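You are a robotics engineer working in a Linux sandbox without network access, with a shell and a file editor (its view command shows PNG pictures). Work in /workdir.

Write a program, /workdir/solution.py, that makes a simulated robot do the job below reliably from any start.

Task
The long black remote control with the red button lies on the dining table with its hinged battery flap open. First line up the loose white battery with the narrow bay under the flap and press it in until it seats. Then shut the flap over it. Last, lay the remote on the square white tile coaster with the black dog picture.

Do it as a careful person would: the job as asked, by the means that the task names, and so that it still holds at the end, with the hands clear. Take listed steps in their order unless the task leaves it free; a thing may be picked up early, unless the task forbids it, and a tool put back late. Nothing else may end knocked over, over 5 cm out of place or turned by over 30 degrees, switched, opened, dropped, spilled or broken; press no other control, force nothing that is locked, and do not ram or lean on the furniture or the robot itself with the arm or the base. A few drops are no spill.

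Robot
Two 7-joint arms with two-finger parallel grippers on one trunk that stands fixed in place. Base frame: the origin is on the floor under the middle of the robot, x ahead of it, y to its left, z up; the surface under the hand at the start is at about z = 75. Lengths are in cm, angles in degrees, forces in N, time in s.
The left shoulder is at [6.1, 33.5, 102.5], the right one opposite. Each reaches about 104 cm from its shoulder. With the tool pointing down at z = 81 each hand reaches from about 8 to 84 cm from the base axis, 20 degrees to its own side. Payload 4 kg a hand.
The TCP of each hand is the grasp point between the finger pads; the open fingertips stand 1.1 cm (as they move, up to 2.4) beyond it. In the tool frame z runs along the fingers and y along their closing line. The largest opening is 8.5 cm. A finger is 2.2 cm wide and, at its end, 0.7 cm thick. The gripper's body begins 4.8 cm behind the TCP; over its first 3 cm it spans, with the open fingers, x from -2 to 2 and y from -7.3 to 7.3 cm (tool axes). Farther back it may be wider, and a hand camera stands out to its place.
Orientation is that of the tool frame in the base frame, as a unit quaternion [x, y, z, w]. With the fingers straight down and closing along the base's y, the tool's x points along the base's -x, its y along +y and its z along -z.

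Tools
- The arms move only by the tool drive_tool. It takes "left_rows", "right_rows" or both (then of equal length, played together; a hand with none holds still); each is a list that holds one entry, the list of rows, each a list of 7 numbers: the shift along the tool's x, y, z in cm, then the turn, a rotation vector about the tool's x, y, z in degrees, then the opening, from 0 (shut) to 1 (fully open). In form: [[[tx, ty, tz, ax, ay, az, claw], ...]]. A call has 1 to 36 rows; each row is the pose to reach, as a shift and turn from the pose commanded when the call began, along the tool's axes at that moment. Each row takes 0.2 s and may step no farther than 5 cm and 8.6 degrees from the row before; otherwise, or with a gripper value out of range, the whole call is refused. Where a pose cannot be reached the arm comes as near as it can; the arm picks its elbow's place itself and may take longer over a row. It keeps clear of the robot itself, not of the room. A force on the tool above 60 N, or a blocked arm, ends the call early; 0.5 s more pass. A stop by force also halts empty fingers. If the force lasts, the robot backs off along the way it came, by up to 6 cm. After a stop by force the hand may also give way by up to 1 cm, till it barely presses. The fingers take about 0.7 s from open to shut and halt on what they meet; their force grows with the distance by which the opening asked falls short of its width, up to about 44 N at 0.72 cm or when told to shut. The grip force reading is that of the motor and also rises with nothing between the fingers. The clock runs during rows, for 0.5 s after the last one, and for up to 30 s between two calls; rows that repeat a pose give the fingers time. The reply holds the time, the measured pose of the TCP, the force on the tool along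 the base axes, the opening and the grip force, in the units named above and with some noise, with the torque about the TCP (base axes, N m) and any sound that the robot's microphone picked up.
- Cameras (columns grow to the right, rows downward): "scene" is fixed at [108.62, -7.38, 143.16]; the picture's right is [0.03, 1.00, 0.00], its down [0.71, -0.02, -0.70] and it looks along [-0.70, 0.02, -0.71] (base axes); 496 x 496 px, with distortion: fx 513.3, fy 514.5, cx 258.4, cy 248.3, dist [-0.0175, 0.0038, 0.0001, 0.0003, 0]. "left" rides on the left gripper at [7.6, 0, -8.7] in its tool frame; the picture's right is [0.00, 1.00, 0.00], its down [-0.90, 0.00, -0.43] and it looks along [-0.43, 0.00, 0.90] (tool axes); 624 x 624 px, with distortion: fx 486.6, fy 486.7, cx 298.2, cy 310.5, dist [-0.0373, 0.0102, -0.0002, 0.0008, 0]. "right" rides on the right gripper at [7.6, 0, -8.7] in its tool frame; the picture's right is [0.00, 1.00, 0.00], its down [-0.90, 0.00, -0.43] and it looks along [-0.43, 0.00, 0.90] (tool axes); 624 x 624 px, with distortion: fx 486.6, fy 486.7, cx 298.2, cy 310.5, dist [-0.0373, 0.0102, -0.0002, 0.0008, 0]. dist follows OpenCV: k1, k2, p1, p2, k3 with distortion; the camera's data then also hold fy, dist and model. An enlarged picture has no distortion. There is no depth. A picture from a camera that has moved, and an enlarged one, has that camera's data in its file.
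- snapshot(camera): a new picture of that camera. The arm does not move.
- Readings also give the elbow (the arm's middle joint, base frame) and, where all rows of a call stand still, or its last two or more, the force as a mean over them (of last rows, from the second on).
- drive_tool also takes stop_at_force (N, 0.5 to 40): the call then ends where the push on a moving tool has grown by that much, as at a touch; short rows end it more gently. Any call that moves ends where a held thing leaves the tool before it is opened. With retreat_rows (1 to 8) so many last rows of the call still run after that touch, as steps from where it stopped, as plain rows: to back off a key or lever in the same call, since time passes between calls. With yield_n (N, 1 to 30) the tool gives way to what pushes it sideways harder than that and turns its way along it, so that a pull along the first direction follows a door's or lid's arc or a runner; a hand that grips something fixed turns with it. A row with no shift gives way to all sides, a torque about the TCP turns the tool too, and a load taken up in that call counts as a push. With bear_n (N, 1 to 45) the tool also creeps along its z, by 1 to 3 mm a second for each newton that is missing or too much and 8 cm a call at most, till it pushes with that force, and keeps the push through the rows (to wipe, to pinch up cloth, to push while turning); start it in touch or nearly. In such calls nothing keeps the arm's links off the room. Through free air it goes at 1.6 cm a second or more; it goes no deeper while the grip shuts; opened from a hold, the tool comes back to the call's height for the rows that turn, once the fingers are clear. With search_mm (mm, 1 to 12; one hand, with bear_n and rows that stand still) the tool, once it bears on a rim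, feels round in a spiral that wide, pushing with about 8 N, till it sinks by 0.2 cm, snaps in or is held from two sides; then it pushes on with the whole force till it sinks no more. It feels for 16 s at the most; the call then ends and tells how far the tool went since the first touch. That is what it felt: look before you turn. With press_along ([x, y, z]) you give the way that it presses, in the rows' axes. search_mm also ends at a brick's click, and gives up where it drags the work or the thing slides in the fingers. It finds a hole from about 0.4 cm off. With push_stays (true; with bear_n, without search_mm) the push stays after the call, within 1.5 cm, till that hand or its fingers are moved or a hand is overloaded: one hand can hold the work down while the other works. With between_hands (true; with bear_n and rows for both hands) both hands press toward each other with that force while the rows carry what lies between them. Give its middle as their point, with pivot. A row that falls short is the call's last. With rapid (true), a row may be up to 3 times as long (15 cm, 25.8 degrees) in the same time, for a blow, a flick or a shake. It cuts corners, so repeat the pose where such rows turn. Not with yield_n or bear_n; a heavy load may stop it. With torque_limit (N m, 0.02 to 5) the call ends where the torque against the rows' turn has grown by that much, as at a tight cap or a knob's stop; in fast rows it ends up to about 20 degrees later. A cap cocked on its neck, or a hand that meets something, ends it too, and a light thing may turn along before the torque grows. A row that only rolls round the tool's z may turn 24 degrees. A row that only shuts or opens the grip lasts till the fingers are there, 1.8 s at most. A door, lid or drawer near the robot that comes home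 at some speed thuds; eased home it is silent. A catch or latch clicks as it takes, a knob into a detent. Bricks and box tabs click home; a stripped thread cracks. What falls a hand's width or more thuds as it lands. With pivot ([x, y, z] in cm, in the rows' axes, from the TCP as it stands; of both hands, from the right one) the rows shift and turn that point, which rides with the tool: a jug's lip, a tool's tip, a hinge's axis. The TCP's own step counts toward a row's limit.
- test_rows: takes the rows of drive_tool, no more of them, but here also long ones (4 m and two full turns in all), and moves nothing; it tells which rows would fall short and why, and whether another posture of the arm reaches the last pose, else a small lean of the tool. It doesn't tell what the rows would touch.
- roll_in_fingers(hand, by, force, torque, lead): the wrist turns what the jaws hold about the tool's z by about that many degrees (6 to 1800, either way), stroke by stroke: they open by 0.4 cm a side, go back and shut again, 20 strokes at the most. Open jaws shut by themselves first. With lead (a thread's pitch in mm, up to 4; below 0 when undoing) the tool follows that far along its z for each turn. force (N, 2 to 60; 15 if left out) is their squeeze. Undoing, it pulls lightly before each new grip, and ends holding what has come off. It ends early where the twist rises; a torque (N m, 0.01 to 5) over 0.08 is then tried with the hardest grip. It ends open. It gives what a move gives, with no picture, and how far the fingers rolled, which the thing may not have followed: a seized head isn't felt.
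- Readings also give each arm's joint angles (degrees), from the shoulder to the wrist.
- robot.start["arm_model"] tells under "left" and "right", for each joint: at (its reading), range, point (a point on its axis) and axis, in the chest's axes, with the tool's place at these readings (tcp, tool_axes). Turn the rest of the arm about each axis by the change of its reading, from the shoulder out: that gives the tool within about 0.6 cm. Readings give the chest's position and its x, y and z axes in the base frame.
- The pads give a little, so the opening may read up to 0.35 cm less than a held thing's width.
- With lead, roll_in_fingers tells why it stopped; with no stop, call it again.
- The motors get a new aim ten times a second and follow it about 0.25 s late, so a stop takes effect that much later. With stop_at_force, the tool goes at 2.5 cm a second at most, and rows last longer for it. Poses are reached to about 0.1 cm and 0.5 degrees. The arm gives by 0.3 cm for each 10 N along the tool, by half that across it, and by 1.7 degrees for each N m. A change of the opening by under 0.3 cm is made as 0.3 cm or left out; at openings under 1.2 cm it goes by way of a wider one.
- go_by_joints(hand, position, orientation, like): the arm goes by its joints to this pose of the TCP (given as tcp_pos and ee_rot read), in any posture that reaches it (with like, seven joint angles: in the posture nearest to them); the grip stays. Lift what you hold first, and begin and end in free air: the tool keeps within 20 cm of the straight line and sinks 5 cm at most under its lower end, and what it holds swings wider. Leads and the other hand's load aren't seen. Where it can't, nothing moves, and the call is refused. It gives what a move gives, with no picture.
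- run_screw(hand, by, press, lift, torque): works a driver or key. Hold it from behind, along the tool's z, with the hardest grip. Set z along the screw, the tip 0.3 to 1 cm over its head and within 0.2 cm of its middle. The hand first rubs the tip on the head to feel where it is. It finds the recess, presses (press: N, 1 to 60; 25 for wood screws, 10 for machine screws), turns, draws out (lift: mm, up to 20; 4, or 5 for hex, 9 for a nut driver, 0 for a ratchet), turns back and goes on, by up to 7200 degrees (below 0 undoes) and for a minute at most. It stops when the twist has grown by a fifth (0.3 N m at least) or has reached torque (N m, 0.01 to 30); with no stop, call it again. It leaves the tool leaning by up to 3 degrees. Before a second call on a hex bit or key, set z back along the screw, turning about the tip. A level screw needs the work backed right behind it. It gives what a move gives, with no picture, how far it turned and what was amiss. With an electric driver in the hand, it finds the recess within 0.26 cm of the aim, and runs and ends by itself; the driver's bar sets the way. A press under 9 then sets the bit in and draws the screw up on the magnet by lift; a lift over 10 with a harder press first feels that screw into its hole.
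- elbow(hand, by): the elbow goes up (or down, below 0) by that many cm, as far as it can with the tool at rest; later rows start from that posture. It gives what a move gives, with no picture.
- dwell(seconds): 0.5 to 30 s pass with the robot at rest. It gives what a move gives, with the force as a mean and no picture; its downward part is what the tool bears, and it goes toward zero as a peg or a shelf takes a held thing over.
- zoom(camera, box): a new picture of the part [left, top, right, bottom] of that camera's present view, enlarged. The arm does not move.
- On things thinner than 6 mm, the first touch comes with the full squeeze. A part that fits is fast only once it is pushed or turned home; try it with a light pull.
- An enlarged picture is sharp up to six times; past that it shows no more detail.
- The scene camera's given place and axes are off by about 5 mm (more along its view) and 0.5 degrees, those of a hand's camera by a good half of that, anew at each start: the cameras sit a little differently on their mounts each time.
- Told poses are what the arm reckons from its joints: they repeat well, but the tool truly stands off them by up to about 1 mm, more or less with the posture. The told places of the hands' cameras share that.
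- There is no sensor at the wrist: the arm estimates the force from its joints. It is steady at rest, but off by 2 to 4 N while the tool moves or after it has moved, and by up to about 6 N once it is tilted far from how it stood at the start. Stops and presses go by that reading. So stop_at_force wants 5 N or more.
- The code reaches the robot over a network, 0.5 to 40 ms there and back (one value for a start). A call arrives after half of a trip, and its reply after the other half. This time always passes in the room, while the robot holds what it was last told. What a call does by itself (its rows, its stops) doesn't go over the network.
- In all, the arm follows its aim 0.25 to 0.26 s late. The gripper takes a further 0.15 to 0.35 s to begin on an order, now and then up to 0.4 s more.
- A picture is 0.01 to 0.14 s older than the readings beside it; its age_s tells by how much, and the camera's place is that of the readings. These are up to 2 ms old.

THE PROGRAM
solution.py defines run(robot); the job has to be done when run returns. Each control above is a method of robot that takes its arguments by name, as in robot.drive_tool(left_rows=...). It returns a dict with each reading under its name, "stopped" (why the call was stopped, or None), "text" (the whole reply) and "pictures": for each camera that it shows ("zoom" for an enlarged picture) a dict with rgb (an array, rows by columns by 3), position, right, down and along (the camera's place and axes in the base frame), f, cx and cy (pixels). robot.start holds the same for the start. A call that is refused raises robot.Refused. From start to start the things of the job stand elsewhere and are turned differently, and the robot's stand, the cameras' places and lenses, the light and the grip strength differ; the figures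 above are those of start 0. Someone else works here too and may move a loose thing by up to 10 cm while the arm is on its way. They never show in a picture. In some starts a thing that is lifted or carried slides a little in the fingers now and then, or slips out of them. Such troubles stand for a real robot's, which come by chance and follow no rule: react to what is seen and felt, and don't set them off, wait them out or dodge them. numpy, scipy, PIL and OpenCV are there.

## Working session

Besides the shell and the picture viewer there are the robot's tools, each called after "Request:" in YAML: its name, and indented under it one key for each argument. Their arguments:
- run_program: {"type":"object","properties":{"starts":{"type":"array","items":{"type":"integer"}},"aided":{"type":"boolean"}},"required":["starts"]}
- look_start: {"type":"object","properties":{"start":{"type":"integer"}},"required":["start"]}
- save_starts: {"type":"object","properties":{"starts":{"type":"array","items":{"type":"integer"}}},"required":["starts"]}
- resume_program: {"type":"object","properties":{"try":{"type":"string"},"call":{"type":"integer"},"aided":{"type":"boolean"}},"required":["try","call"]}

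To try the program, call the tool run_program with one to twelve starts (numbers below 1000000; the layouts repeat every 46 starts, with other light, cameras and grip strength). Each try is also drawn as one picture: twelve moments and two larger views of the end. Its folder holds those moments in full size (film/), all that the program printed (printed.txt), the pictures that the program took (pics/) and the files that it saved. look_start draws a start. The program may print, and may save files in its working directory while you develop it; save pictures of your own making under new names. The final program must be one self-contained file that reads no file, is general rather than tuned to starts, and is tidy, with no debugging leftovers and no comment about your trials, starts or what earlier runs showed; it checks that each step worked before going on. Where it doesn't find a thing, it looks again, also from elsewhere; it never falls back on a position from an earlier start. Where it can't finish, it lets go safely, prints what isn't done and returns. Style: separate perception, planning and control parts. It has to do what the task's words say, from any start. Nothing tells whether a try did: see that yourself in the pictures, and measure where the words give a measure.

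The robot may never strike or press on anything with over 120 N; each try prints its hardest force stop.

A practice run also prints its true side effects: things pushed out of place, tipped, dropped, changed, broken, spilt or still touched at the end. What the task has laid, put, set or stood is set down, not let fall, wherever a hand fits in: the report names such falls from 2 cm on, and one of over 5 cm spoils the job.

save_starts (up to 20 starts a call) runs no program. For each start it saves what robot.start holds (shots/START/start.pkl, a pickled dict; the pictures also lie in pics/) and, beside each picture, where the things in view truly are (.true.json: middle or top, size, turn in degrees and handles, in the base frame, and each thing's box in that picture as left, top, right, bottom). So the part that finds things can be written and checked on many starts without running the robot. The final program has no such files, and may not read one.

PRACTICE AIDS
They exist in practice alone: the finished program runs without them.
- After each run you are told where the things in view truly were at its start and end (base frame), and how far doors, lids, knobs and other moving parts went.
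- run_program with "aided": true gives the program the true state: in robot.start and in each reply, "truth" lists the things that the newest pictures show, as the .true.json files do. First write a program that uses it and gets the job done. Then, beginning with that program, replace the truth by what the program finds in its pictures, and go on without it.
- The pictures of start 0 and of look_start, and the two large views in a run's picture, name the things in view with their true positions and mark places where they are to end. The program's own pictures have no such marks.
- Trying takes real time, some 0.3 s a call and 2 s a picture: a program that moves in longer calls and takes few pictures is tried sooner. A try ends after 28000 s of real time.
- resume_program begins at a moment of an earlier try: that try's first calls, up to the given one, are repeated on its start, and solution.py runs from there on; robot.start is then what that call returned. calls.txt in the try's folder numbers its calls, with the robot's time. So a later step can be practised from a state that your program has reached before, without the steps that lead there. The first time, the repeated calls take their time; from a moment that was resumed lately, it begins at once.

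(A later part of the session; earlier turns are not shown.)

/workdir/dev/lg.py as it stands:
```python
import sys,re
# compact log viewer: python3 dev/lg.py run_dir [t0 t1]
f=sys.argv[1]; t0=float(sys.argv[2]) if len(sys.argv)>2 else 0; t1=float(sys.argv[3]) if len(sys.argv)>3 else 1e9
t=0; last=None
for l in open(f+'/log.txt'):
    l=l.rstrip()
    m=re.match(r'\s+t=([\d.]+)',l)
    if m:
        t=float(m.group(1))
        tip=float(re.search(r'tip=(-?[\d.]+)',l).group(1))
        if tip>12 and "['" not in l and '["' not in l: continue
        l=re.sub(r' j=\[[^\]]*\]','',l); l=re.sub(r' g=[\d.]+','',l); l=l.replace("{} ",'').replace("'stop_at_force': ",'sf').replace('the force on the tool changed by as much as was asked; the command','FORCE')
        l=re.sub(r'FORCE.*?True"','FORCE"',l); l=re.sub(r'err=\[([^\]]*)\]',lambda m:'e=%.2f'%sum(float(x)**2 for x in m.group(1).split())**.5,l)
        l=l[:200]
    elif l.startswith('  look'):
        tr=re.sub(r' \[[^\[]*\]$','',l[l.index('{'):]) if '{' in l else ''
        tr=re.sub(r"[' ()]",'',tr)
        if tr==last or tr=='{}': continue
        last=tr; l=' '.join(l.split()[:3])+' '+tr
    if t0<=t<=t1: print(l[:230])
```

Request:
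run_program:
  starts: [1,5,11,14,17,21,22,24,25,27,28,30]
  aided: true

```text
start 1: the program ran to its end; ended at 297 s after 132 calls; force stops 0; side effects: none; picture: runs/019_start1/film.png
truly, at the start (base frame, cm): remote control middle [83.0, 5.9, 76.0], turned 62.0 degrees; remote control battery flap middle [85.5, 4.6, 80.2], turned to 118.0 degrees (shut 0.0, open 125.0); tile coaster middle [59.2, 0.5, 75.4], turned -178.0 degrees; battery middle [68.1, 25.0, 75.7], turned 180.0 degrees; candle lid middle [90.0, -15.0, 85.2], turned 180.0 degrees; remote control power button middle [77.5, 8.9, 77.2], slid to -0.0 (shut 0.0, open 0.2); remote control channel down button middle [81.4, 4.8, 77.2], slid to -0.0 (shut 0.0, open 0.2); jar candle middle [90.0, -15.0, 80.0], turned 180.0 degrees; remote control channel up button middle [83.1, 7.9, 77.2], slid to -0.0 (shut 0.0, open 0.2)
truly, at the end (base frame, cm): remote control middle [59.0, 0.6, 76.8], turned -140.0 degrees; remote control battery flap middle [54.5, 6.0, 77.6], turned to -0.0 degrees (shut 0.0, open 125.0); tile coaster middle [59.2, 0.5, 75.4], turned -178.0 degrees; battery middle [55.0, 5.5, 76.9], turned -141.0 degrees; remote control power button middle [63.0, -4.3, 78.0], slid to -0.0 (shut 0.0, open 0.2); front charger bay middle [88.8, 26.7, 78.6], slid to -0.0 (shut 0.0, open 0.0)
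truly, parts that move: remote control battery flap turns from 0 (shut) to 125 (open) degrees: 118 at the start, -0 to 123.1 on the way, -0 at the end; remote control power button slides from 0 (shut) to 2 (open) mm: -0 at the start, -0 to -0 on the way, -0 at the end; remote control channel down button slides from 0 (shut) to 2 (open) mm: -0 at the start, -0 to -0 on the way, -0 at the end; remote control channel up button slides from 0 (shut) to 2 (open) mm: -0 at the start, -0 to -0 on the way, -0 at the end; front charger bay slides from 0 (shut) to 0 (open) mm: -0 at the start, -0 to -0 on the way, -0 at the end; back charger bay slides from 0 (shut) to 0 (open) mm: -0 at the start, -0 to -0 on the way, -0 at the end; lighter switch slides from 0 (shut) to 10 (open) mm: 0 at the start, 0 to 0 on the way, 0 at the end
Moving the remote control with the left hand.
Putting the battery into the bay with the left hand.
Shutting the flap with the left hand.
Laying the remote control on the coaster with the left hand.
Done: the battery is seated, the flap is shut and the remote control lies on the coaster.

start 5: the program ran to its end; ended at 298 s after 131 calls; force stops 0; side effects: none; picture: runs/019_start5/film.png
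truly, at the start (base frame, cm): remote control middle [86.3, -4.2, 76.0], turned 141.0 degrees; remote control battery flap middle [88.1, -2.0, 80.2], turned to 118.0 degrees (shut 0.0, open 125.0); tile coaster middle [59.3, -4.2, 75.4], turned -156.0 degrees; battery middle [68.1, 20.0, 75.7], turned -180.0 degrees; front charger bay middle [88.8, 21.7, 78.6], slid to -0.0 (shut 0.0, open 0.0); back charger bay middle [88.8, 17.5, 78.6], slid to -0.0 (shut 0.0, open 0.0); battery charger middle [88.0, 19.2, 76.5], turned -180.0 degrees; remote control power button middle [82.3, -9.1, 77.2], slid to -0.0 (shut 0.0, open 0.2); candle lid middle [90.0, -20.0, 85.2], turned -180.0 degrees
truly, at the end (base frame, cm): remote control middle [59.4, -4.4, 76.8], turned -131.0 degrees; remote control battery flap middle [54.0, 0.2, 77.6], turned to -0.0 degrees (shut 0.0, open 125.0); tile coaster middle [59.3, -4.2, 75.4], turned -156.0 degrees; remote control power button middle [64.2, -8.5, 78.0], slid to -0.0 (shut 0.0, open 0.2); remote control channel up button middle [58.9, -6.4, 78.0], slid to -0.0 (shut 0.0, open 0.2); battery tester test button middle [79.6, 58.0, 77.2], slid to -0.0 (shut 0.0, open 0.2); remote control channel down button middle [61.2, -3.6, 78.0], slid to -0.0 (shut 0.0, open 0.2); candle lid middle [90.0, -20.0, 85.2], turned -180.0 degrees; battery tester middle [83.0, 58.0, 76.6], turned -90.0 degrees
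truly, parts that move: remote control battery flap turns from 0 (shut) to 125 (open) degrees: 118 at the start, -0 to 125 on the way, -0 at the end; front charger bay slides from 0 (shut) to 0 (open) mm: -0 at the start, -0 to -0 on the way, -0 at the end; back charger bay slides from 0 (shut) to 0 (open) mm: -0 at the start, -0 to -0 on the way, -0 at the end; remote control power button slides from 0 (shut) to 2 (open) mm: -0 at the start, -0 to -0 on the way, -0 at the end; battery tester test button slides from 0 (shut) to 2 (open) mm: -0 at the start, -0 to -0 on the way, -0 at the end; lighter switch slides from 0 (shut) to 10 (open) mm: 0 at the start, 0 to 0 on the way, 0 at the end; remote control channel up button slides from 0 (shut) to 2 (open) mm: -0 at the start, -0 to -0 on the way, -0 at the end; remote control channel down button slides from 0 (shut) to 2 (open) mm: -0 at the start, -0 to -0 on the way, -0 at the end
Moving the remote control with the left hand.
Putting the battery into the bay with the left hand.
Shutting the flap with the left hand.
Laying the remote control on the coaster with the left hand.
Done: the battery is seated, the flap is shut and the remote control lies on the coaster.

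start 11: the program ran to its end; ended at 304 s after 133 calls; force stops 0; side effects: none; picture: runs/019_start11/film.png
truly, at the start (base frame, cm): remote control middle [81.7, 0.7, 76.0], turned -84.0 degrees; remote control battery flap middle [78.8, 0.4, 80.2], turned to 118.0 degrees (shut 0.0, open 125.0); tile coaster middle [59.7, -29.5, 75.4], turned 94.0 degrees; battery middle [68.1, 20.0, 75.7], turned 180.0 degrees; remote control channel down button middle [82.3, 2.6, 77.2], slid to -0.0 (shut 0.0, open 0.2); candle lid middle [90.0, -20.0, 85.2], turned 180.0 degrees; remote control channel up button middle [82.7, -1.0, 77.2], slid to -0.0 (shut 0.0, open 0.2); back charger bay middle [88.8, 17.5, 78.6], slid to -0.0 (shut 0.0, open 0.0); front charger bay middle [88.8, 21.7, 78.6], slid to -0.0 (shut 0.0, open 0.0); battery charger middle [88.0, 19.2, 76.5], turned -180.0 degrees; jar candle middle [90.0, -20.0, 80.0], turned 180.0 degrees; remote control power button middle [87.9, 1.4, 77.2], slid to -0.0 (shut 0.0, open 0.2)
truly, at the end (base frame, cm): remote control middle [59.8, -29.3, 76.8], turned 170.0 degrees; remote control battery flap middle [61.0, -22.3, 77.6], turned to -0.0 degrees (shut 0.0, open 125.0); tile coaster middle [59.7, -29.5, 75.4], turned 94.0 degrees; remote control power button middle [58.7, -35.5, 78.0], slid to -0.0 (shut 0.0, open 0.2); remote control channel up button middle [57.8, -29.8, 78.0], slid to -0.0 (shut 0.0, open 0.2); remote control channel down button middle [61.4, -30.5, 78.0], slid to -0.0 (shut 0.0, open 0.2); battery middle [60.9, -23.1, 76.9], turned 170.0 degrees; candle lid middle [90.0, -20.0, 85.2], turned 180.0 degrees
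truly, parts that move: remote control battery flap turns from 0 (shut) to 125 (open) degrees: 118 at the start, -0 to 119.2 on the way, -0 at the end; remote control channel down button slides from 0 (shut) to 2 (open) mm: -0 at the start, -0 to -0 on the way, -0 at the end; remote control channel up button slides from 0 (shut) to 2 (open) mm: -0 at the start, -0 to -0 on the way, -0 at the end; back charger bay slides from 0 (shut) to 0 (open) mm: -0 at the start, -0 to -0 on the way, -0 at the end; front charger bay slides from 0 (shut) to 0 (open) mm: -0 at the start, -0 to -0 on the way, -0 at the end; remote control power button slides from 0 (shut) to 2 (open) mm: -0 at the start, -0 to -0 on the way, -0 at the end; lighter switch slides from 0 (shut) to 10 (open) mm: 0 at the start, 0 to 0 on the way, 0 at the end
Moving the remote control with the left hand.
Putting the battery into the bay with the left hand.
Shutting the flap with the right hand.
Laying the remote control on the coaster with the right hand.
Done: the battery is seated, the flap is shut and the remote control lies on the coaster.

start 14: the program ran to its end; ended at 289 s after 131 calls; force stops 0; side effects: none; picture: runs/019_start14/film.png
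truly, at the start (base frame, cm): remote control middle [88.4, 0.0, 76.0], turned -84.0 degrees; remote control battery flap middle [85.5, -0.3, 80.2], turned to 118.0 degrees (shut 0.0, open 125.0); tile coaster middle [56.8, -1.3, 75.4], turned -19.0 degrees; battery middle [68.1, 20.0, 75.7], turned 180.0 degrees; front charger bay middle [88.8, 21.7, 78.6], slid to -0.0 (shut 0.0, open 0.0); back charger bay middle [88.8, 17.5, 78.6], slid to -0.0 (shut 0.0, open 0.0); battery charger middle [88.0, 19.2, 76.5], turned -180.0 degrees; arc lighter middle [93.3, 30.0, 75.7], turned -90.0 degrees; candle snuffer middle [90.8, 36.0, 76.6], turned -90.0 degrees; lighter switch middle [91.2, 30.0, 76.7], slid to 0.0 (shut 0.0, open 1.0); candle lid middle [90.0, -20.0, 85.2], turned 180.0 degrees; jar candle middle [90.0, -20.0, 80.0], turned 180.0 degrees
truly, at the end (base frame, cm): remote control middle [56.8, -1.1, 76.8], turned -129.0 degrees; remote control battery flap middle [51.3, 3.4, 77.6], turned to -0.0 degrees (shut 0.0, open 125.0); tile coaster middle [56.8, -1.3, 75.4], turned -19.0 degrees; remote control power button middle [61.6, -5.1, 78.0], slid to -0.0 (shut 0.0, open 0.2); remote control channel up button middle [56.3, -3.0, 78.0], slid to -0.0 (shut 0.0, open 0.2); candle lid middle [90.0, -20.0, 85.2], turned 180.0 degrees; battery middle [51.9, 2.9, 76.9], turned -130.0 degrees; battery tester middle [83.0, 58.0, 76.6], turned -90.0 degrees
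truly, parts that move: remote control battery flap turns from 0 (shut) to 125 (open) degrees: 118 at the start, -0 to 118.7 on the way, -0 at the end; front charger bay slides from 0 (shut) to 0 (open) mm: -0 at the start, -0 to -0 on the way, -0 at the end; back charger bay slides from 0 (shut) to 0 (open) mm: -0 at the start, -0 to -0 on the way, -0 at the end; lighter switch slides from 0 (shut) to 10 (open) mm: 0 at the start, 0 to 0 on the way, 0 at the end; remote control channel down button slides from 0 (shut) to 2 (open) mm: -0 at the start, -0 to -0 on the way, -0 at the end; remote control channel up button slides from 0 (shut) to 2 (open) mm: -0 at the start, -0 to -0 on the way, -0 at the end; remote control power button slides from 0 (shut) to 2 (open) mm: -0 at the start, -0 to -0 on the way, -0 at the end
Moving the remote control with the right hand.
Putting the battery into the bay with the left hand.
Shutting the flap with the right hand.
Laying the remote control on the coaster with the right hand.
Done: the battery is seated, the flap is shut and the remote control lies on the coaster.

start 17: the program ran to its end; ended at 289 s after 130 calls; force stops 0; side effects: none; picture: runs/019_start17/film.png
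truly, at the start (base frame, cm): remote control middle [88.2, -4.9, 76.0], turned -39.0 degrees; remote control battery flap middle [86.4, -7.2, 80.2], turned to 118.0 degrees (shut 0.0, open 125.0); tile coaster middle [60.1, -3.0, 75.4], turned 175.0 degrees; battery middle [68.1, 15.0, 75.7], turned 180.0 degrees; front charger bay middle [88.8, 16.7, 78.6], slid to -0.0 (shut 0.0, open 0.0); candle snuffer middle [90.8, 31.0, 76.6], turned -90.0 degrees; arc lighter middle [93.3, 25.0, 75.7], turned -90.0 degrees; battery charger middle [88.0, 14.2, 76.5], turned -180.0 degrees; back charger bay middle [88.8, 12.5, 78.6], slid to -0.0 (shut 0.0, open 0.0); battery tester test button middle [79.6, 53.0, 77.2], slid to -0.0 (shut 0.0, open 0.2); lighter switch middle [91.2, 25.0, 76.7], slid to 0.0 (shut 0.0, open 1.0); battery tester middle [83.0, 53.0, 76.6], turned -90.0 degrees; candle lid middle [90.0, -25.0, 85.2], turned 180.0 degrees
truly, at the end (base frame, cm): remote control middle [60.3, -3.1, 76.8], turned -131.0 degrees; remote control battery flap middle [54.9, 1.5, 77.6], turned to -0.0 degrees (shut 0.0, open 125.0); tile coaster middle [60.1, -3.0, 75.4], turned 175.0 degrees; battery tester test button middle [79.6, 53.0, 77.2], slid to -0.0 (shut 0.0, open 0.2); remote control power button middle [65.1, -7.1, 78.0], slid to -0.0 (shut 0.0, open 0.2); remote control channel up button middle [59.8, -5.0, 78.0], slid to -0.0 (shut 0.0, open 0.2); candle lid middle [90.0, -25.0, 85.2], turned 180.0 degrees; battery tester middle [83.0, 53.0, 76.6], turned -90.0 degrees; remote control channel down button middle [62.1, -2.3, 78.0], slid to -0.0 (shut 0.0, open 0.2)
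truly, parts that move: remote control battery flap turns from 0 (shut) to 125 (open) degrees: 118 at the start, -0 to 119.8 on the way, -0 at the end; front charger bay slides from 0 (shut) to 0 (open) mm: -0 at the start, -0 to -0 on the way, -0 at the end; back charger bay slides from 0 (shut) to 0 (open) mm: -0 at the start, -0 to -0 on the way, -0 at the end; battery tester test button slides from 0 (shut) to 2 (open) mm: -0 at the start, -0 to -0 on the way, -0 at the end; lighter switch slides from 0 (shut) to 10 (open) mm: 0 at the start, 0 to 0 on the way, 0 at the end; remote control channel down button slides from 0 (shut) to 2 (open) mm: -0 at the start, -0 to -0 on the way, -0 at the end; remote control power button slides from 0 (shut) to 2 (open) mm: -0 at the start, -0 to -0 on the way, -0 at the end; remote control channel up button slides from 0 (shut) to 2 (open) mm: -0 at the start, -0 to -0 on the way, -0 at the end
Moving the remote control with the right hand.
Putting the battery into the bay with the left hand.
Shutting the flap with the right hand.
Laying the remote control on the coaster with the right hand.
Done: the battery is seated, the flap is shut and the remote control lies on the coaster.

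start 21: the program ran to its end; ended at 316 s after 134 calls; force stops 0; side effects: none; picture: runs/019_start21/film.png
truly, at the start (base frame, cm): remote control middle [62.8, 6.0, 76.0], turned -2.0 degrees; remote control battery flap middle [62.7, 3.2, 80.2], turned to 118.0 degrees (shut 0.0, open 125.0); tile coaster middle [60.6, -12.4, 75.4], turned 63.0 degrees; remote control power button middle [63.0, 12.3, 77.2], slid to -0.0 (shut 0.0, open 0.2); battery middle [73.1, 25.0, 75.7], turned 180.0 degrees; remote control channel down button middle [61.0, 6.9, 77.2], slid to -0.0 (shut 0.0, open 0.2); remote control channel up button middle [64.6, 6.8, 77.2], slid to -0.0 (shut 0.0, open 0.2)
truly, at the end (base frame, cm): remote control middle [60.9, -11.9, 76.8], turned 170.0 degrees; remote control battery flap middle [62.1, -4.9, 77.6], turned to -0.0 degrees (shut 0.0, open 125.0); tile coaster middle [60.6, -12.4, 75.4], turned 63.0 degrees; remote control power button middle [59.8, -18.1, 78.0], slid to -0.0 (shut 0.0, open 0.2); remote control channel up button middle [59.0, -12.5, 78.0], slid to -0.0 (shut 0.0, open 0.2); remote control channel down button middle [62.5, -13.1, 78.0], slid to -0.0 (shut 0.0, open 0.2); battery middle [62.1, -5.7, 76.9], turned 170.0 degrees
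truly, parts that move: remote control battery flap turns from 0 (shut) to 125 (open) degrees: 118 at the start, -0 to 125 on the way, -0 at the end; remote control power button slides from 0 (shut) to 2 (open) mm: -0 at the start, -0 to -0 on the way, -0 at the end; remote control channel down button slides from 0 (shut) to 2 (open) mm: -0 at the start, -0 to -0 on the way, -0 at the end; remote control channel up button slides from 0 (shut) to 2 (open) mm: -0 at the start, -0 to -0 on the way, -0 at the end; front charger bay slides from 0 (shut) to 0 (open) mm: -0 at the start, -0 to -0 on the way, -0 at the end; back charger bay slides from 0 (shut) to 0 (open) mm: -0 at the start, -0 to -0 on the way, -0 at the end; lighter switch slides from 0 (shut) to 10 (open) mm: 0 at the start, 0 to 0 on the way, 0 at the end
Moving the remote control with the left hand.
Putting the battery into the bay with the left hand.
Shutting the flap with the left hand.
Laying the remote control on the coaster with the right hand.
Done: the battery is seated, the flap is shut and the remote control lies on the coaster.

start 22: the program ran to its end; ended at 339 s after 150 calls; force stops 0; side effects: none; picture: runs/019_start22/film.png
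truly, at the start (base frame, cm): remote control middle [66.8, 8.1, 76.0], turned -95.0 degrees; remote control battery flap middle [63.9, 8.4, 80.2], turned to 118.0 degrees (shut 0.0, open 125.0); tile coaster middle [56.3, -43.1, 75.4], turned 121.0 degrees; remote control channel down button middle [67.8, 9.8, 77.2], slid to -0.0 (shut 0.0, open 0.2); battery middle [68.1, 15.0, 75.7], turned 180.0 degrees; remote control channel up button middle [67.4, 6.2, 77.2], slid to -0.0 (shut 0.0, open 0.2); remote control power button middle [73.0, 7.5, 77.2], slid to -0.0 (shut 0.0, open 0.2); front charger bay middle [88.8, 16.7, 78.6], slid to -0.0 (shut 0.0, open 0.0); back charger bay middle [88.8, 12.5, 78.6], slid to -0.0 (shut 0.0, open 0.0); battery charger middle [88.0, 14.2, 76.5], turned -180.0 degrees
truly, at the end (base frame, cm): remote control middle [56.3, -42.8, 76.8], turned 160.0 degrees; remote control battery flap middle [58.7, -36.1, 77.6], turned to -0.0 degrees (shut 0.0, open 125.0); tile coaster middle [56.3, -43.1, 75.4], turned 121.0 degrees; remote control channel up button middle [54.3, -43.0, 78.0], slid to -0.0 (shut 0.0, open 0.2); remote control channel down button middle [57.7, -44.2, 78.0], slid to -0.0 (shut 0.0, open 0.2); battery middle [58.5, -36.9, 76.9], turned 160.0 degrees; remote control power button middle [54.1, -48.7, 78.0], slid to -0.0 (shut 0.0, open 0.2); candle lid middle [90.0, -25.0, 85.2], turned 180.0 degrees; battery tester middle [83.0, 53.0, 76.6], turned -90.0 degrees
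truly, parts that move: remote control battery flap turns from 0 (shut) to 125 (open) degrees: 118 at the start, -0 to 120.9 on the way, -0 at the end; remote control channel down button slides from 0 (shut) to 2 (open) mm: -0 at the start, -0 to -0 on the way, -0 at the end; remote control channel up button slides from 0 (shut) to 2 (open) mm: -0 at the start, -0 to -0 on the way, -0 at the end; remote control power button slides from 0 (shut) to 2 (open) mm: -0 at the start, -0 to -0 on the way, -0 at the end; front charger bay slides from 0 (shut) to 0 (open) mm: -0 at the start, -0 to -0 on the way, -0 at the end; back charger bay slides from 0 (shut) to 0 (open) mm: -0 at the start, -0 to -0 on the way, -0 at the end; battery tester test button slides from 0 (shut) to 2 (open) mm: -0 at the start, -0 to -0 on the way, -0 at the end; lighter switch slides from 0 (shut) to 10 (open) mm: 0 at the start, 0 to 0 on the way, 0 at the end
Moving the remote control with the left hand.
Putting the battery into the bay with the left hand.
Shutting the flap with the right hand.
Laying the remote control on the coaster with the right hand.
Trouble: the coaster is not in sight.
Done: the battery is seated, the flap is shut and the remote control lies on the coaster.

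start 24: the program ran to its end; ended at 303 s after 134 calls; force stops 0; side effects: none; picture: runs/019_start24/film.png
truly, at the start (base frame, cm): remote control middle [81.0, -3.9, 76.0], turned -107.0 degrees; remote control battery flap middle [78.2, -3.1, 80.2], turned to 118.0 degrees (shut 0.0, open 125.0); tile coaster middle [61.4, -33.9, 75.4], turned -39.0 degrees; battery middle [73.1, 20.0, 75.7], turned -180.0 degrees; remote control channel down button middle [82.3, -2.5, 77.2], slid to -0.0 (shut 0.0, open 0.2); remote control channel up button middle [81.2, -5.9, 77.2], slid to -0.0 (shut 0.0, open 0.2)
truly, at the end (base frame, cm): remote control middle [61.7, -34.0, 76.8], turned 170.0 degrees; remote control battery flap middle [63.0, -27.0, 77.6], turned to -0.0 degrees (shut 0.0, open 125.0); tile coaster middle [61.4, -33.9, 75.4], turned -39.0 degrees; remote control channel up button middle [59.8, -34.5, 78.0], slid to -0.0 (shut 0.0, open 0.2); remote control power button middle [60.6, -40.1, 78.0], slid to -0.0 (shut 0.0, open 0.2); remote control channel down button middle [63.3, -35.1, 78.0], slid to -0.0 (shut 0.0, open 0.2); battery middle [62.9, -27.8, 76.9], turned 170.0 degrees
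truly, parts that move: remote control battery flap turns from 0 (shut) to 125 (open) degrees: 118 at the start, -0 to 124.1 on the way, -0 at the end; remote control channel down button slides from 0 (shut) to 2 (open) mm: -0 at the start, -0 to -0 on the way, -0 at the end; remote control channel up button slides from 0 (shut) to 2 (open) mm: -0 at the start, -0 to -0 on the way, -0 at the end; front charger bay slides from 0 (shut) to 0 (open) mm: -0 at the start, -0 to -0 on the way, -0 at the end; back charger bay slides from 0 (shut) to 0 (open) mm: -0 at the start, -0 to -0 on the way, -0 at the end; lighter switch slides from 0 (shut) to 10 (open) mm: 0 at the start, 0 to 0 on the way, 0 at the end; remote control power button slides from 0 (shut) to 2 (open) mm: -0 at the start, -0 to -0 on the way, -0 at the end; battery tester test button slides from 0 (shut) to 2 (open) mm: -0 at the start, -0 to -0 on the way, -0 at the end
Moving the remote control with the left hand.
Putting the battery into the bay with the left hand.
Shutting the flap with the right hand.
Laying the remote control on the coaster with the right hand.
Done: the battery is seated, the flap is shut and the remote control lies on the coaster.

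start 25: the program ran to its end; ended at 335 s after 152 calls; force stops 0; side effects: none; picture: runs/019_start25/film.png
truly, at the start (base frame, cm): remote control middle [70.5, -0.9, 76.0], turned -125.0 degrees; remote control battery flap middle [68.1, 0.8, 80.2], turned to 118.0 degrees (shut 0.0, open 125.0); tile coaster middle [60.3, -43.3, 75.4], turned -4.0 degrees; battery middle [73.1, 15.0, 75.7], turned -180.0 degrees; remote control channel down button middle [72.2, 0.1, 77.2], slid to -0.0 (shut 0.0, open 0.2); remote control channel up button middle [70.2, -2.8, 77.2], slid to -0.0 (shut 0.0, open 0.2); remote control power button middle [75.6, -4.4, 77.2], slid to -0.0 (shut 0.0, open 0.2)
truly, at the end (base frame, cm): remote control middle [60.5, -43.4, 76.8], turned -160.0 degrees; remote control battery flap middle [58.0, -36.7, 77.6], turned to -0.0 degrees (shut 0.0, open 125.0); tile coaster middle [60.3, -43.3, 75.4], turned -4.0 degrees; remote control channel up button middle [59.1, -44.8, 78.0], slid to -0.0 (shut 0.0, open 0.2); battery middle [58.3, -37.4, 76.9], turned -159.0 degrees; remote control channel down button middle [62.5, -43.5, 78.0], slid to -0.0 (shut 0.0, open 0.2); remote control power button middle [62.7, -49.2, 78.0], slid to -0.0 (shut 0.0, open 0.2); battery tester test button middle [84.6, 53.0, 77.2], slid to -0.0 (shut 0.0, open 0.2)
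truly, parts that move: remote control battery flap turns from 0 (shut) to 125 (open) degrees: 118 at the start, -0 to 121.8 on the way, -0 at the end; remote control channel down button slides from 0 (shut) to 2 (open) mm: -0 at the start, -0 to -0 on the way, -0 at the end; remote control channel up button slides from 0 (shut) to 2 (open) mm: -0 at the start, -0 to -0 on the way, -0 at the end; remote control power button slides from 0 (shut) to 2 (open) mm: -0 at the start, -0 to -0 on the way, -0 at the end; battery tester test button slides from 0 (shut) to 2 (open) mm: -0 at the start, -0 to -0 on the way, -0 at the end; front charger bay slides from 0 (shut) to 0 (open) mm: -0 at the start, -0 to -0 on the way, -0 at the end; back charger bay slides from 0 (shut) to 0 (open) mm: -0 at the start, -0 to -0 on the way, -0 at the end; lighter switch slides from 0 (shut) to 10 (open) mm: 0 at the start, 0 to 0 on the way, 0 at the end
Moving the remote control with the left hand.
Putting the battery into the bay with the left hand.
Shutting the flap with the right hand.
Laying the remote control on the coaster with the right hand.
Trouble: the coaster is not in sight.
Done: the battery is seated, the flap is shut and the remote control lies on the coaster.

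start 27: the program ran to its end; ended at 1287 s after 577 calls; force stops 0; side effects: none; picture: runs/019_start27/film.png
truly, at the start (base frame, cm): remote control middle [77.2, 1.4, 76.0], turned 7.0 degrees; remote control battery flap middle [77.6, -1.5, 80.2], turned to 118.0 degrees (shut 0.0, open 125.0); tile coaster middle [64.7, -1.7, 75.4], turned -168.0 degrees; battery middle [73.1, 15.0, 75.7], turned -180.0 degrees; remote control power button middle [76.5, 7.6, 77.2], slid to -0.0 (shut 0.0, open 0.2); remote control channel down button middle [75.3, 2.0, 77.2], slid to -0.0 (shut 0.0, open 0.2); remote control channel up button middle [78.9, 2.4, 77.2], slid to -0.0 (shut 0.0, open 0.2)
truly, at the end (base frame, cm): remote control middle [73.4, 9.6, 76.7], turned 50.0 degrees; remote control battery flap middle [75.0, 7.2, 80.8], turned to 118.7 degrees (shut 0.0, open 125.0); tile coaster middle [64.7, -1.7, 75.4], turned -168.0 degrees; remote control power button middle [68.4, 13.4, 77.9], slid to -0.0 (shut 0.0, open 0.2); battery middle [73.1, 16.5, 75.7], turned -180.0 degrees; remote control channel up button middle [73.7, 11.3, 78.2], slid to -0.0 (shut 0.0, open 0.2); remote control channel down button middle [71.4, 8.6, 77.5], slid to -0.0 (shut 0.0, open 0.2); battery tester test button middle [84.6, 53.0, 77.2], slid to -0.0 (shut 0.0, open 0.2)
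truly, parts that move: remote control battery flap turns from 0 (shut) to 125 (open) degrees: 118 at the start, 118 to 118.7 on the way, 118.7 at the end; remote control power button slides from 0 (shut) to 2 (open) mm: -0 at the start, -0 to -0 on the way, -0 at the end; remote control channel down button slides from 0 (shut) to 2 (open) mm: -0 at the start, -0 to -0 on the way, -0 at the end; remote control channel up button slides from 0 (shut) to 2 (open) mm: -0 at the start, -0 to -0 on the way, -0 at the end; battery tester test button slides from 0 (shut) to 2 (open) mm: -0 at the start, -0 to -0 on the way, -0 at the end; front charger bay slides from 0 (shut) to 0 (open) mm: -0 at the start, -0 to -0 on the way, -0 at the end; back charger bay slides from 0 (shut) to 0 (open) mm: -0 at the start, -0 to -0 on the way, -0 at the end; lighter switch slides from 0 (shut) to 10 (open) mm: 0 at the start, 0 to 0 on the way, 0 at the end
Moving the remote control with the left hand.
Trouble: the thing slipped out of the fingers.
Trouble: the battery is not in sight.
Trouble: the battery is not where it was.
Trouble: the battery is not in sight.
Trouble: the battery is not where it was.
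Trouble: the battery is not in sight.
Trouble: the battery is not where it was.
Trouble: the battery is not in sight.
Trouble: the battery is not where it was.
Trouble: the battery is not in sight.
Trouble: the battery is not where it was.
Trouble: the battery is not in sight.
Trouble: the battery is not where it was.
Trouble: the battery is not in sight.
Trouble: the battery is not where it was.
Trouble: the battery is not in sight.
Trouble: the battery is not where it was.
Trouble: the battery is not in sight.
Trouble: the battery is not where it was.
Trouble: the battery is not in sight.
Moving the remote control with the left hand.
Trouble: the remote control is not where it was.
Trouble: the battery is not in sight.
Moving the remote control with the left hand.
Trouble: the remote control is not where it was.
Trouble: the battery is not in sight.
Moving the remote control with the left hand.
Trouble: the remote control is not where it was.
Trouble: the battery is not in sight.
Moving the remote control with the left hand.
Trouble: the remote control is not where it was.
Trouble: the battery is not in sight.
Moving the remote control with the left hand.
Trouble: the remote control is not where it was.
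Trouble: the battery is not in sight.
Not done: seat the battery; shut the flap; lay the remote control on the coaster

start 28: the program ran to its end; ended at 315 s after 135 calls; force stops 0; side effects: none; picture: runs/019_start28/film.png
truly, at the start (base frame, cm): remote control middle [83.7, 3.0, 76.0], turned -25.0 degrees; remote control battery flap middle [82.5, 0.4, 80.2], turned to 118.0 degrees (shut 0.0, open 125.0); tile coaster middle [62.5, 2.4, 75.4], turned 89.0 degrees; battery middle [73.1, 20.0, 75.7], turned 180.0 degrees; remote control channel down button middle [82.4, 4.6, 77.2], slid to -0.0 (shut 0.0, open 0.2); remote control power button middle [86.3, 8.7, 77.2], slid to -0.0 (shut 0.0, open 0.2); front charger bay middle [93.8, 21.7, 78.6], slid to -0.0 (shut 0.0, open 0.0); remote control channel up button middle [85.7, 3.0, 77.2], slid to -0.0 (shut 0.0, open 0.2); battery charger middle [93.0, 19.2, 76.5], turned -180.0 degrees
truly, at the end (base frame, cm): remote control middle [62.5, 2.6, 76.8], turned -150.0 degrees; remote control battery flap middle [59.0, 8.7, 77.6], turned to -0.0 degrees (shut 0.0, open 125.0); tile coaster middle [62.5, 2.4, 75.4], turned 89.0 degrees; battery middle [59.4, 8.1, 76.9], turned -150.0 degrees
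truly, parts that move: remote control battery flap turns from 0 (shut) to 125 (open) degrees: 118 at the start, -0 to 121.4 on the way, -0 at the end; remote control channel down button slides from 0 (shut) to 2 (open) mm: -0 at the start, -0 to -0 on the way, -0 at the end; remote control power button slides from 0 (shut) to 2 (open) mm: -0 at the start, -0 to -0 on the way, -0 at the end; front charger bay slides from 0 (shut) to 0 (open) mm: -0 at the start, -0 to -0 on the way, -0 at the end; remote control channel up button slides from 0 (shut) to 2 (open) mm: -0 at the start, -0 to -0 on the way, -0 at the end; back charger bay slides from 0 (shut) to 0 (open) mm: -0 at the start, -0 to -0 on the way, -0 at the end; lighter switch slides from 0 (shut) to 10 (open) mm: 0 at the start, 0 to 0 on the way, 0 at the end; battery tester test button slides from 0 (shut) to 2 (open) mm: -0 at the start, -0 to -0 on the way, -0 at the end
Moving the remote control with the right hand.
Putting the battery into the bay with the left hand.
Shutting the flap with the right hand.
Laying the remote control on the coaster with the right hand.
Done: the battery is seated, the flap is shut and the remote control lies on the coaster.

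start 30: the program ran to its end; ended at 295 s after 132 calls; force stops 0; side effects: none; picture: runs/019_start30/film.png
truly, at the start (base frame, cm): remote control middle [70.6, 2.4, 76.0], turned 93.0 degrees; remote control battery flap middle [73.4, 2.5, 80.2], turned to 118.0 degrees (shut 0.0, open 125.0); tile coaster middle [60.2, -15.7, 75.4], turned 74.0 degrees; remote control power button middle [64.3, 2.0, 77.2], slid to -0.0 (shut 0.0, open 0.2); battery middle [73.1, 20.0, 75.7], turned 180.0 degrees; remote control channel down button middle [69.8, 0.5, 77.2], slid to -0.0 (shut 0.0, open 0.2); remote control channel up button middle [69.6, 4.1, 77.2], slid to -0.0 (shut 0.0, open 0.2)
truly, at the end (base frame, cm): remote control middle [60.3, -15.9, 76.8], turned 160.0 degrees; remote control battery flap middle [62.7, -9.2, 77.6], turned to -0.0 degrees (shut 0.0, open 125.0); tile coaster middle [60.2, -15.7, 75.4], turned 74.0 degrees; remote control power button middle [58.1, -21.7, 78.0], slid to -0.0 (shut 0.0, open 0.2); remote control channel down button middle [61.7, -17.3, 78.0], slid to -0.0 (shut 0.0, open 0.2); remote control channel up button middle [58.3, -16.0, 78.0], slid to -0.0 (shut 0.0, open 0.2); battery middle [62.5, -9.9, 76.9], turned 159.0 degrees
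truly, parts that move: remote control battery flap turns from 0 (shut) to 125 (open) degrees: 118 at the start, -0 to 118.2 on the way, -0 at the end; remote control power button slides from 0 (shut) to 2 (open) mm: -0 at the start, -0 to -0 on the way, -0 at the end; remote control channel down button slides from 0 (shut) to 2 (open) mm: -0 at the start, -0 to -0 on the way, -0 at the end; remote control channel up button slides from 0 (shut) to 2 (open) mm: -0 at the start, -0 to -0 on the way, -0 at the end; front charger bay slides from 0 (shut) to 0 (open) mm: -0 at the start, -0 to -0 on the way, -0 at the end; back charger bay slides from 0 (shut) to 0 (open) mm: -0 at the start, -0 to -0 on the way, -0 at the end; lighter switch slides from 0 (shut) to 10 (open) mm: 0 at the start, 0 to 0 on the way, 0 at the end; battery tester test button slides from 0 (shut) to 2 (open) mm: -0 at the start, -0 to -0 on the way, -0 at the end
Moving the remote control with the right hand.
Putting the battery into the bay with the left hand.
Shutting the flap with the left hand.
Laying the remote control on the coaster with the right hand.
Done: the battery is seated, the flap is shut and the remote control lies on the coaster.
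```

```bash
cd /workdir && python3 dev/lg.py runs/019_start27 0 140 | cut -c1-260 | head -70
```

```text
look 3 left {ontrol:[77.2,1.4,76.0],7.0,0,yflap:118.0,oaster:[64.7,-1.7,75.4],-168.0,0,attery:[73.1,15.0,75.7],-180.0,0}
    read_scene R[77.33, 1.38, 7.32, 119.46, 0.0] B[72.77, 14.45, 0.5, 0.0] C[64.77, -1.69, 12.05] views [3, 4, 5, 6, 7]
PLAN left ('look', 180, 11, 180, 45) None [[62.5, 14.4, 83.2]]
  t=43.4 l n=8 p=[62.51, 14.39, 83.22] e=0.07 0.3 F=[-0.1, 1.4, 0.3] gap=8.52 tip=6.84
    refind_battery 9 B[73.07, 15.18, 0.28, 0.0] m0.97 s1.00
    nub_contrast 1.406
## Moving the remote control with the left hand.
PLAN left ('body', 1.0, -90, 42) R[61.0, 33.0, 150.0, 119.46, 0.0] [[77.1, 3.4, 77.3], [77.1, 3.4, 81.8], [68.5, 17.3, 81.8], [60.0, 31.2, 81.8], [60.0, 31.2, 77.3]]
  t=69.7 l n=20 p=[76.2, 9.3, 83.96] e=0.14 0.1 F=[0.3, 2.2, 1.0] gap=8.52 tip=7.59
    refind_remote 10 R[77.23, 1.0, 7.01, 120.05, 0.0] m0.68 s1.00
  t=71.6 l n=7 p=[76.65, 5.71, 80.29] e=0.07 0.2 F=[1.1, 2.1, 1.1] gap=8.52 tip=3.92
    refind_remote 11 R[77.2, 1.26, 6.94, 117.35, 0.0] m0.94 s0.82
  t=74.8 l n=13 {sf8} p=[76.96, 3.27, 77.24] e=0.03 0.2 F=[1.4, 2.3, 1.4] gap=8.52 tip=0.87
  t=76.1 l n=2 p=[76.97, 3.26, 77.27] e=0.03 0.2 F=[1.2, 2.3, 2.1] gap=7.2 tip=0.55
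  t=80.0 l n=24 p=[71.47, 12.55, 81.71] e=5.61 24.6 F=[0.3, 1.0, 0.1] gap=6.12 tip=4.80 ['stopped in row 16 (left hand): the held thing left the tool; the commanded pose is now the measured one']
## Trouble: the thing slipped out of the fingers.
  t=83.3 l n=14 {sf15} p=[68.2, 14.9, 86.19] e=0.03 0.2 F=[1.2, 2.6, 0.0] gap=6.12 tip=9.27
look 12 left {ontrol:[73.4,9.6,76.7],50.0,12,yflap:118.7,oaster:[64.7,-1.7,75.4],-168.0,0,attery:[73.1,16.5,75.7],-180.0,123}
## Trouble: the battery is not in sight.
```

View /workdir/runs/019_start27/film.png

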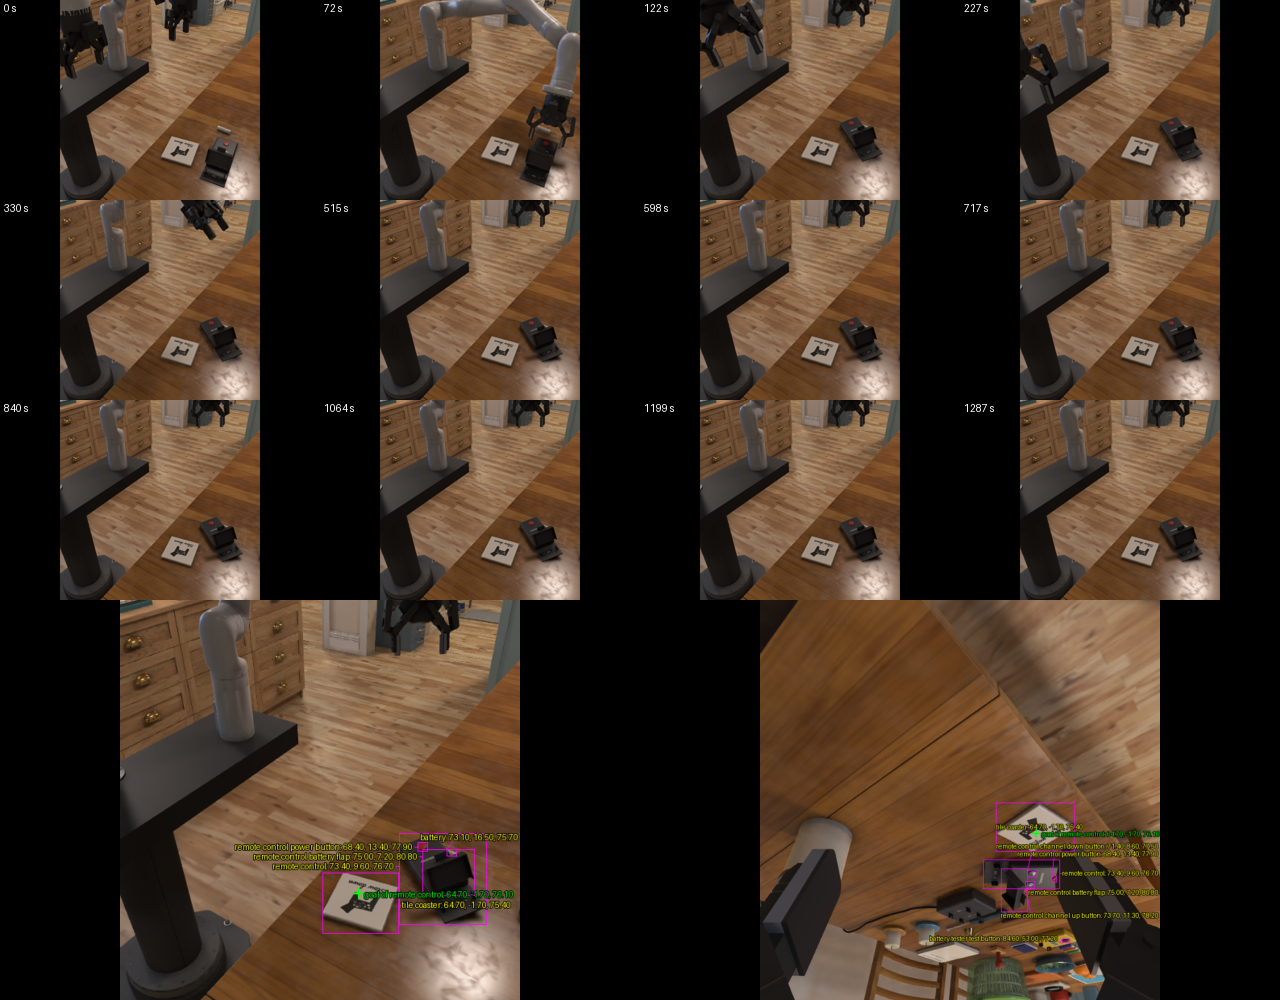

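```bash
cd /workdir && grep -E "read_scene|refind|##|PLAN" runs/019_start27/log.txt | cut -c1-220 | sed -n 8,24p; echo ...; grep -E "read_scene|refind|##|PLAN" runs/019_start27/log.txt | cut -c1-220 | tail -14; cat dev/ds.py | head -40; cat dev/sub.py; cp -r src dev/src_019
```

```text
## Trouble: the thing slipped out of the fingers.
## Trouble: the battery is not in sight.
    read_scene R[73.24, 9.85, 50.89, 0.0, 0.0] B[72.86, 16.64, -0.54, 0.0] C[64.78, -1.67, 11.94] views [17, 18, 19, 20, 21, 22, 23, 24, 25]
PLAN left ('look', 180, 8, 180, 45) None [[65.6, 16.7, 83.2]]
    refind_battery 27 B[73.03, 16.7, 0.2, 0.0] m0.48 s1.00
    refind_battery 27 B[73.03, 16.7, 0.19, 0.0] m0.65 s1.00
## Trouble: the battery is not where it was.
## Trouble: the battery is not in sight.
    read_scene R[73.26, 9.86, 51.17, 0.0, 0.0] B[72.87, 16.64, -0.52, 0.0] C[64.76, -1.65, 11.92] views [33, 34, 35, 36, 37, 38, 39, 40, 41]
PLAN left ('look', 180, 11, 180, 45) None [[62.6, 16.7, 83.2]]
    refind_battery 43 B[73.06, 16.71, 0.15, 0.0] m0.43 s1.00
    refind_battery 43 B[73.06, 16.71, 0.12, 0.0] m0.61 s1.00
## Trouble: the battery is not where it was.
## Trouble: the battery is not in sight.
    read_scene R[73.63, 9.94, 50.36, 0.0, 0.0] B[72.85, 16.63, -0.48, 0.0] C[64.78, -1.62, 11.92] views [49, 50, 51, 52, 53, 54, 55, 56, 57]
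PLAN left ('look', 180, 8, 180, 45) None [[65.6, 16.7, 83.2]]
    refind_battery 59 B[73.07, 16.69, 0.15, 0.0] m0.58 s1.00
...
## Trouble: the battery is not in sight.
    read_scene R[73.26, 9.85, 51.09, 0.0, 0.0] B[72.85, 16.67, -0.54, 0.0] C[64.79, -1.64, 11.93] views [208, 209, 210, 211, 212, 213, 214, 215, 216]
## Moving the remote control with the left hand.
PLAN left ('body', -2.3, -90, 15) R[65.0, 35.0, 15.0, 0.0, 0.0] [[74.7, 8.7, 77.2], [74.7, 8.7, 81.7], [70.1, 20.9, 81.7], [65.5, 33.2, 81.7], [65.5, 33.2, 77.2]]
    refind_remote 217 R[73.13, 9.88, 50.13, -0.2, 0.0] m0.30 s1.00
## Trouble: the remote control is not where it was.
## Trouble: the battery is not in sight.
    read_scene R[73.62, 9.91, 50.41, 0.0, 0.0] B[72.87, 16.63, -0.48, 0.0] C[64.78, -1.65, 11.96] views [223, 224, 225, 226, 227, 228, 229, 230, 231]
## Moving the remote control with the left hand.
PLAN left ('body', -2.3, -90, 30) R[65.0, 35.0, 15.0, 0.0, 0.0] [[74.8, 8.9, 77.3], [74.8, 8.9, 81.8], [70.1, 21.2, 81.8], [65.4, 33.5, 81.8], [65.4, 33.5, 77.3]]
    refind_remote 232 R[73.0, 9.98, 50.26, -0.46, 0.0] m0.30 s1.00
## Trouble: the remote control is not where it was.
## Trouble: the battery is not in sight.
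## Not done: seat the battery; shut the flap; lay the remote control on the coaster
from util import *
import re, ast
def close_looks(pattern='runs/01[3-9]_start*'):
    """chains of close looks: (run, guess from survey, [(n, truth Remote, grasp or None, logged)])"""
    for run in sorted(glob.glob(pattern)):
        try: lines=open(run+'/log.txt').read().split('\n')
        except: continue
        truth=None; flap=118; chain=None; grasp=None; base=0
        for l in lines:
            m=re.match(r'\s+look (\d+) \w+ (\{.*\})',l)
            if m:
                d=ast.literal_eval(m.group(2)); grasp=None
                if 'y flap' in d: flap=d['y flap']
                if 'ontrol' in d: c=d['ontrol']; truth=Remote(c[0][0],c[0][1],c[1],flap,round(c[0][2]-76,1))
            m=re.match(r'\s+read_scene R(\[.*?\])',l)
            if m:
                if chain and chain[2]: yield chain
                chain=(run[5:],Remote(*eval(m.group(1))),[])
            m=re.match(r'\s+battery_in_hand \[(.*?)\]',l)
            if m: grasp=[float(x) for x in m.group(1).split()]
            m=re.match(r'\s+refind_remote (\d+) R(\[.*?\]) m([\d.]+) s([\d.]+)',l)
            if m and chain and truth: chain[2].append((int(m.group(1)),truth,grasp,Remote(*eval(m.group(2))),float(m.group(3))))
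        if chain and chain[2]: yield chain
def err(r,t): return np.r_[(carry(inverse(t.pose),carry(r.pose,SEAT))-SEAT)[:2],wrap(r.yaw-t.yaw),r.flap-t.flap]
if __name__=='__main__':
    for run,g,ch in close_looks():
        if ch[0][2]: print(run,'survey',err(g,ch[0][1]).round(2),*[f'| {n} {err(r,t).round(2)} m{m}' for n,t,gr,r,m in ch])
def sub(p,*pairs):
    p='/workdir/src/'+p; s=open(p).read()
    for a,b in pairs:
        assert s.count(a)==1,(p,a,s.count(a))
        s=s.replace(a,b)
    open(p,'w').write(s)
```

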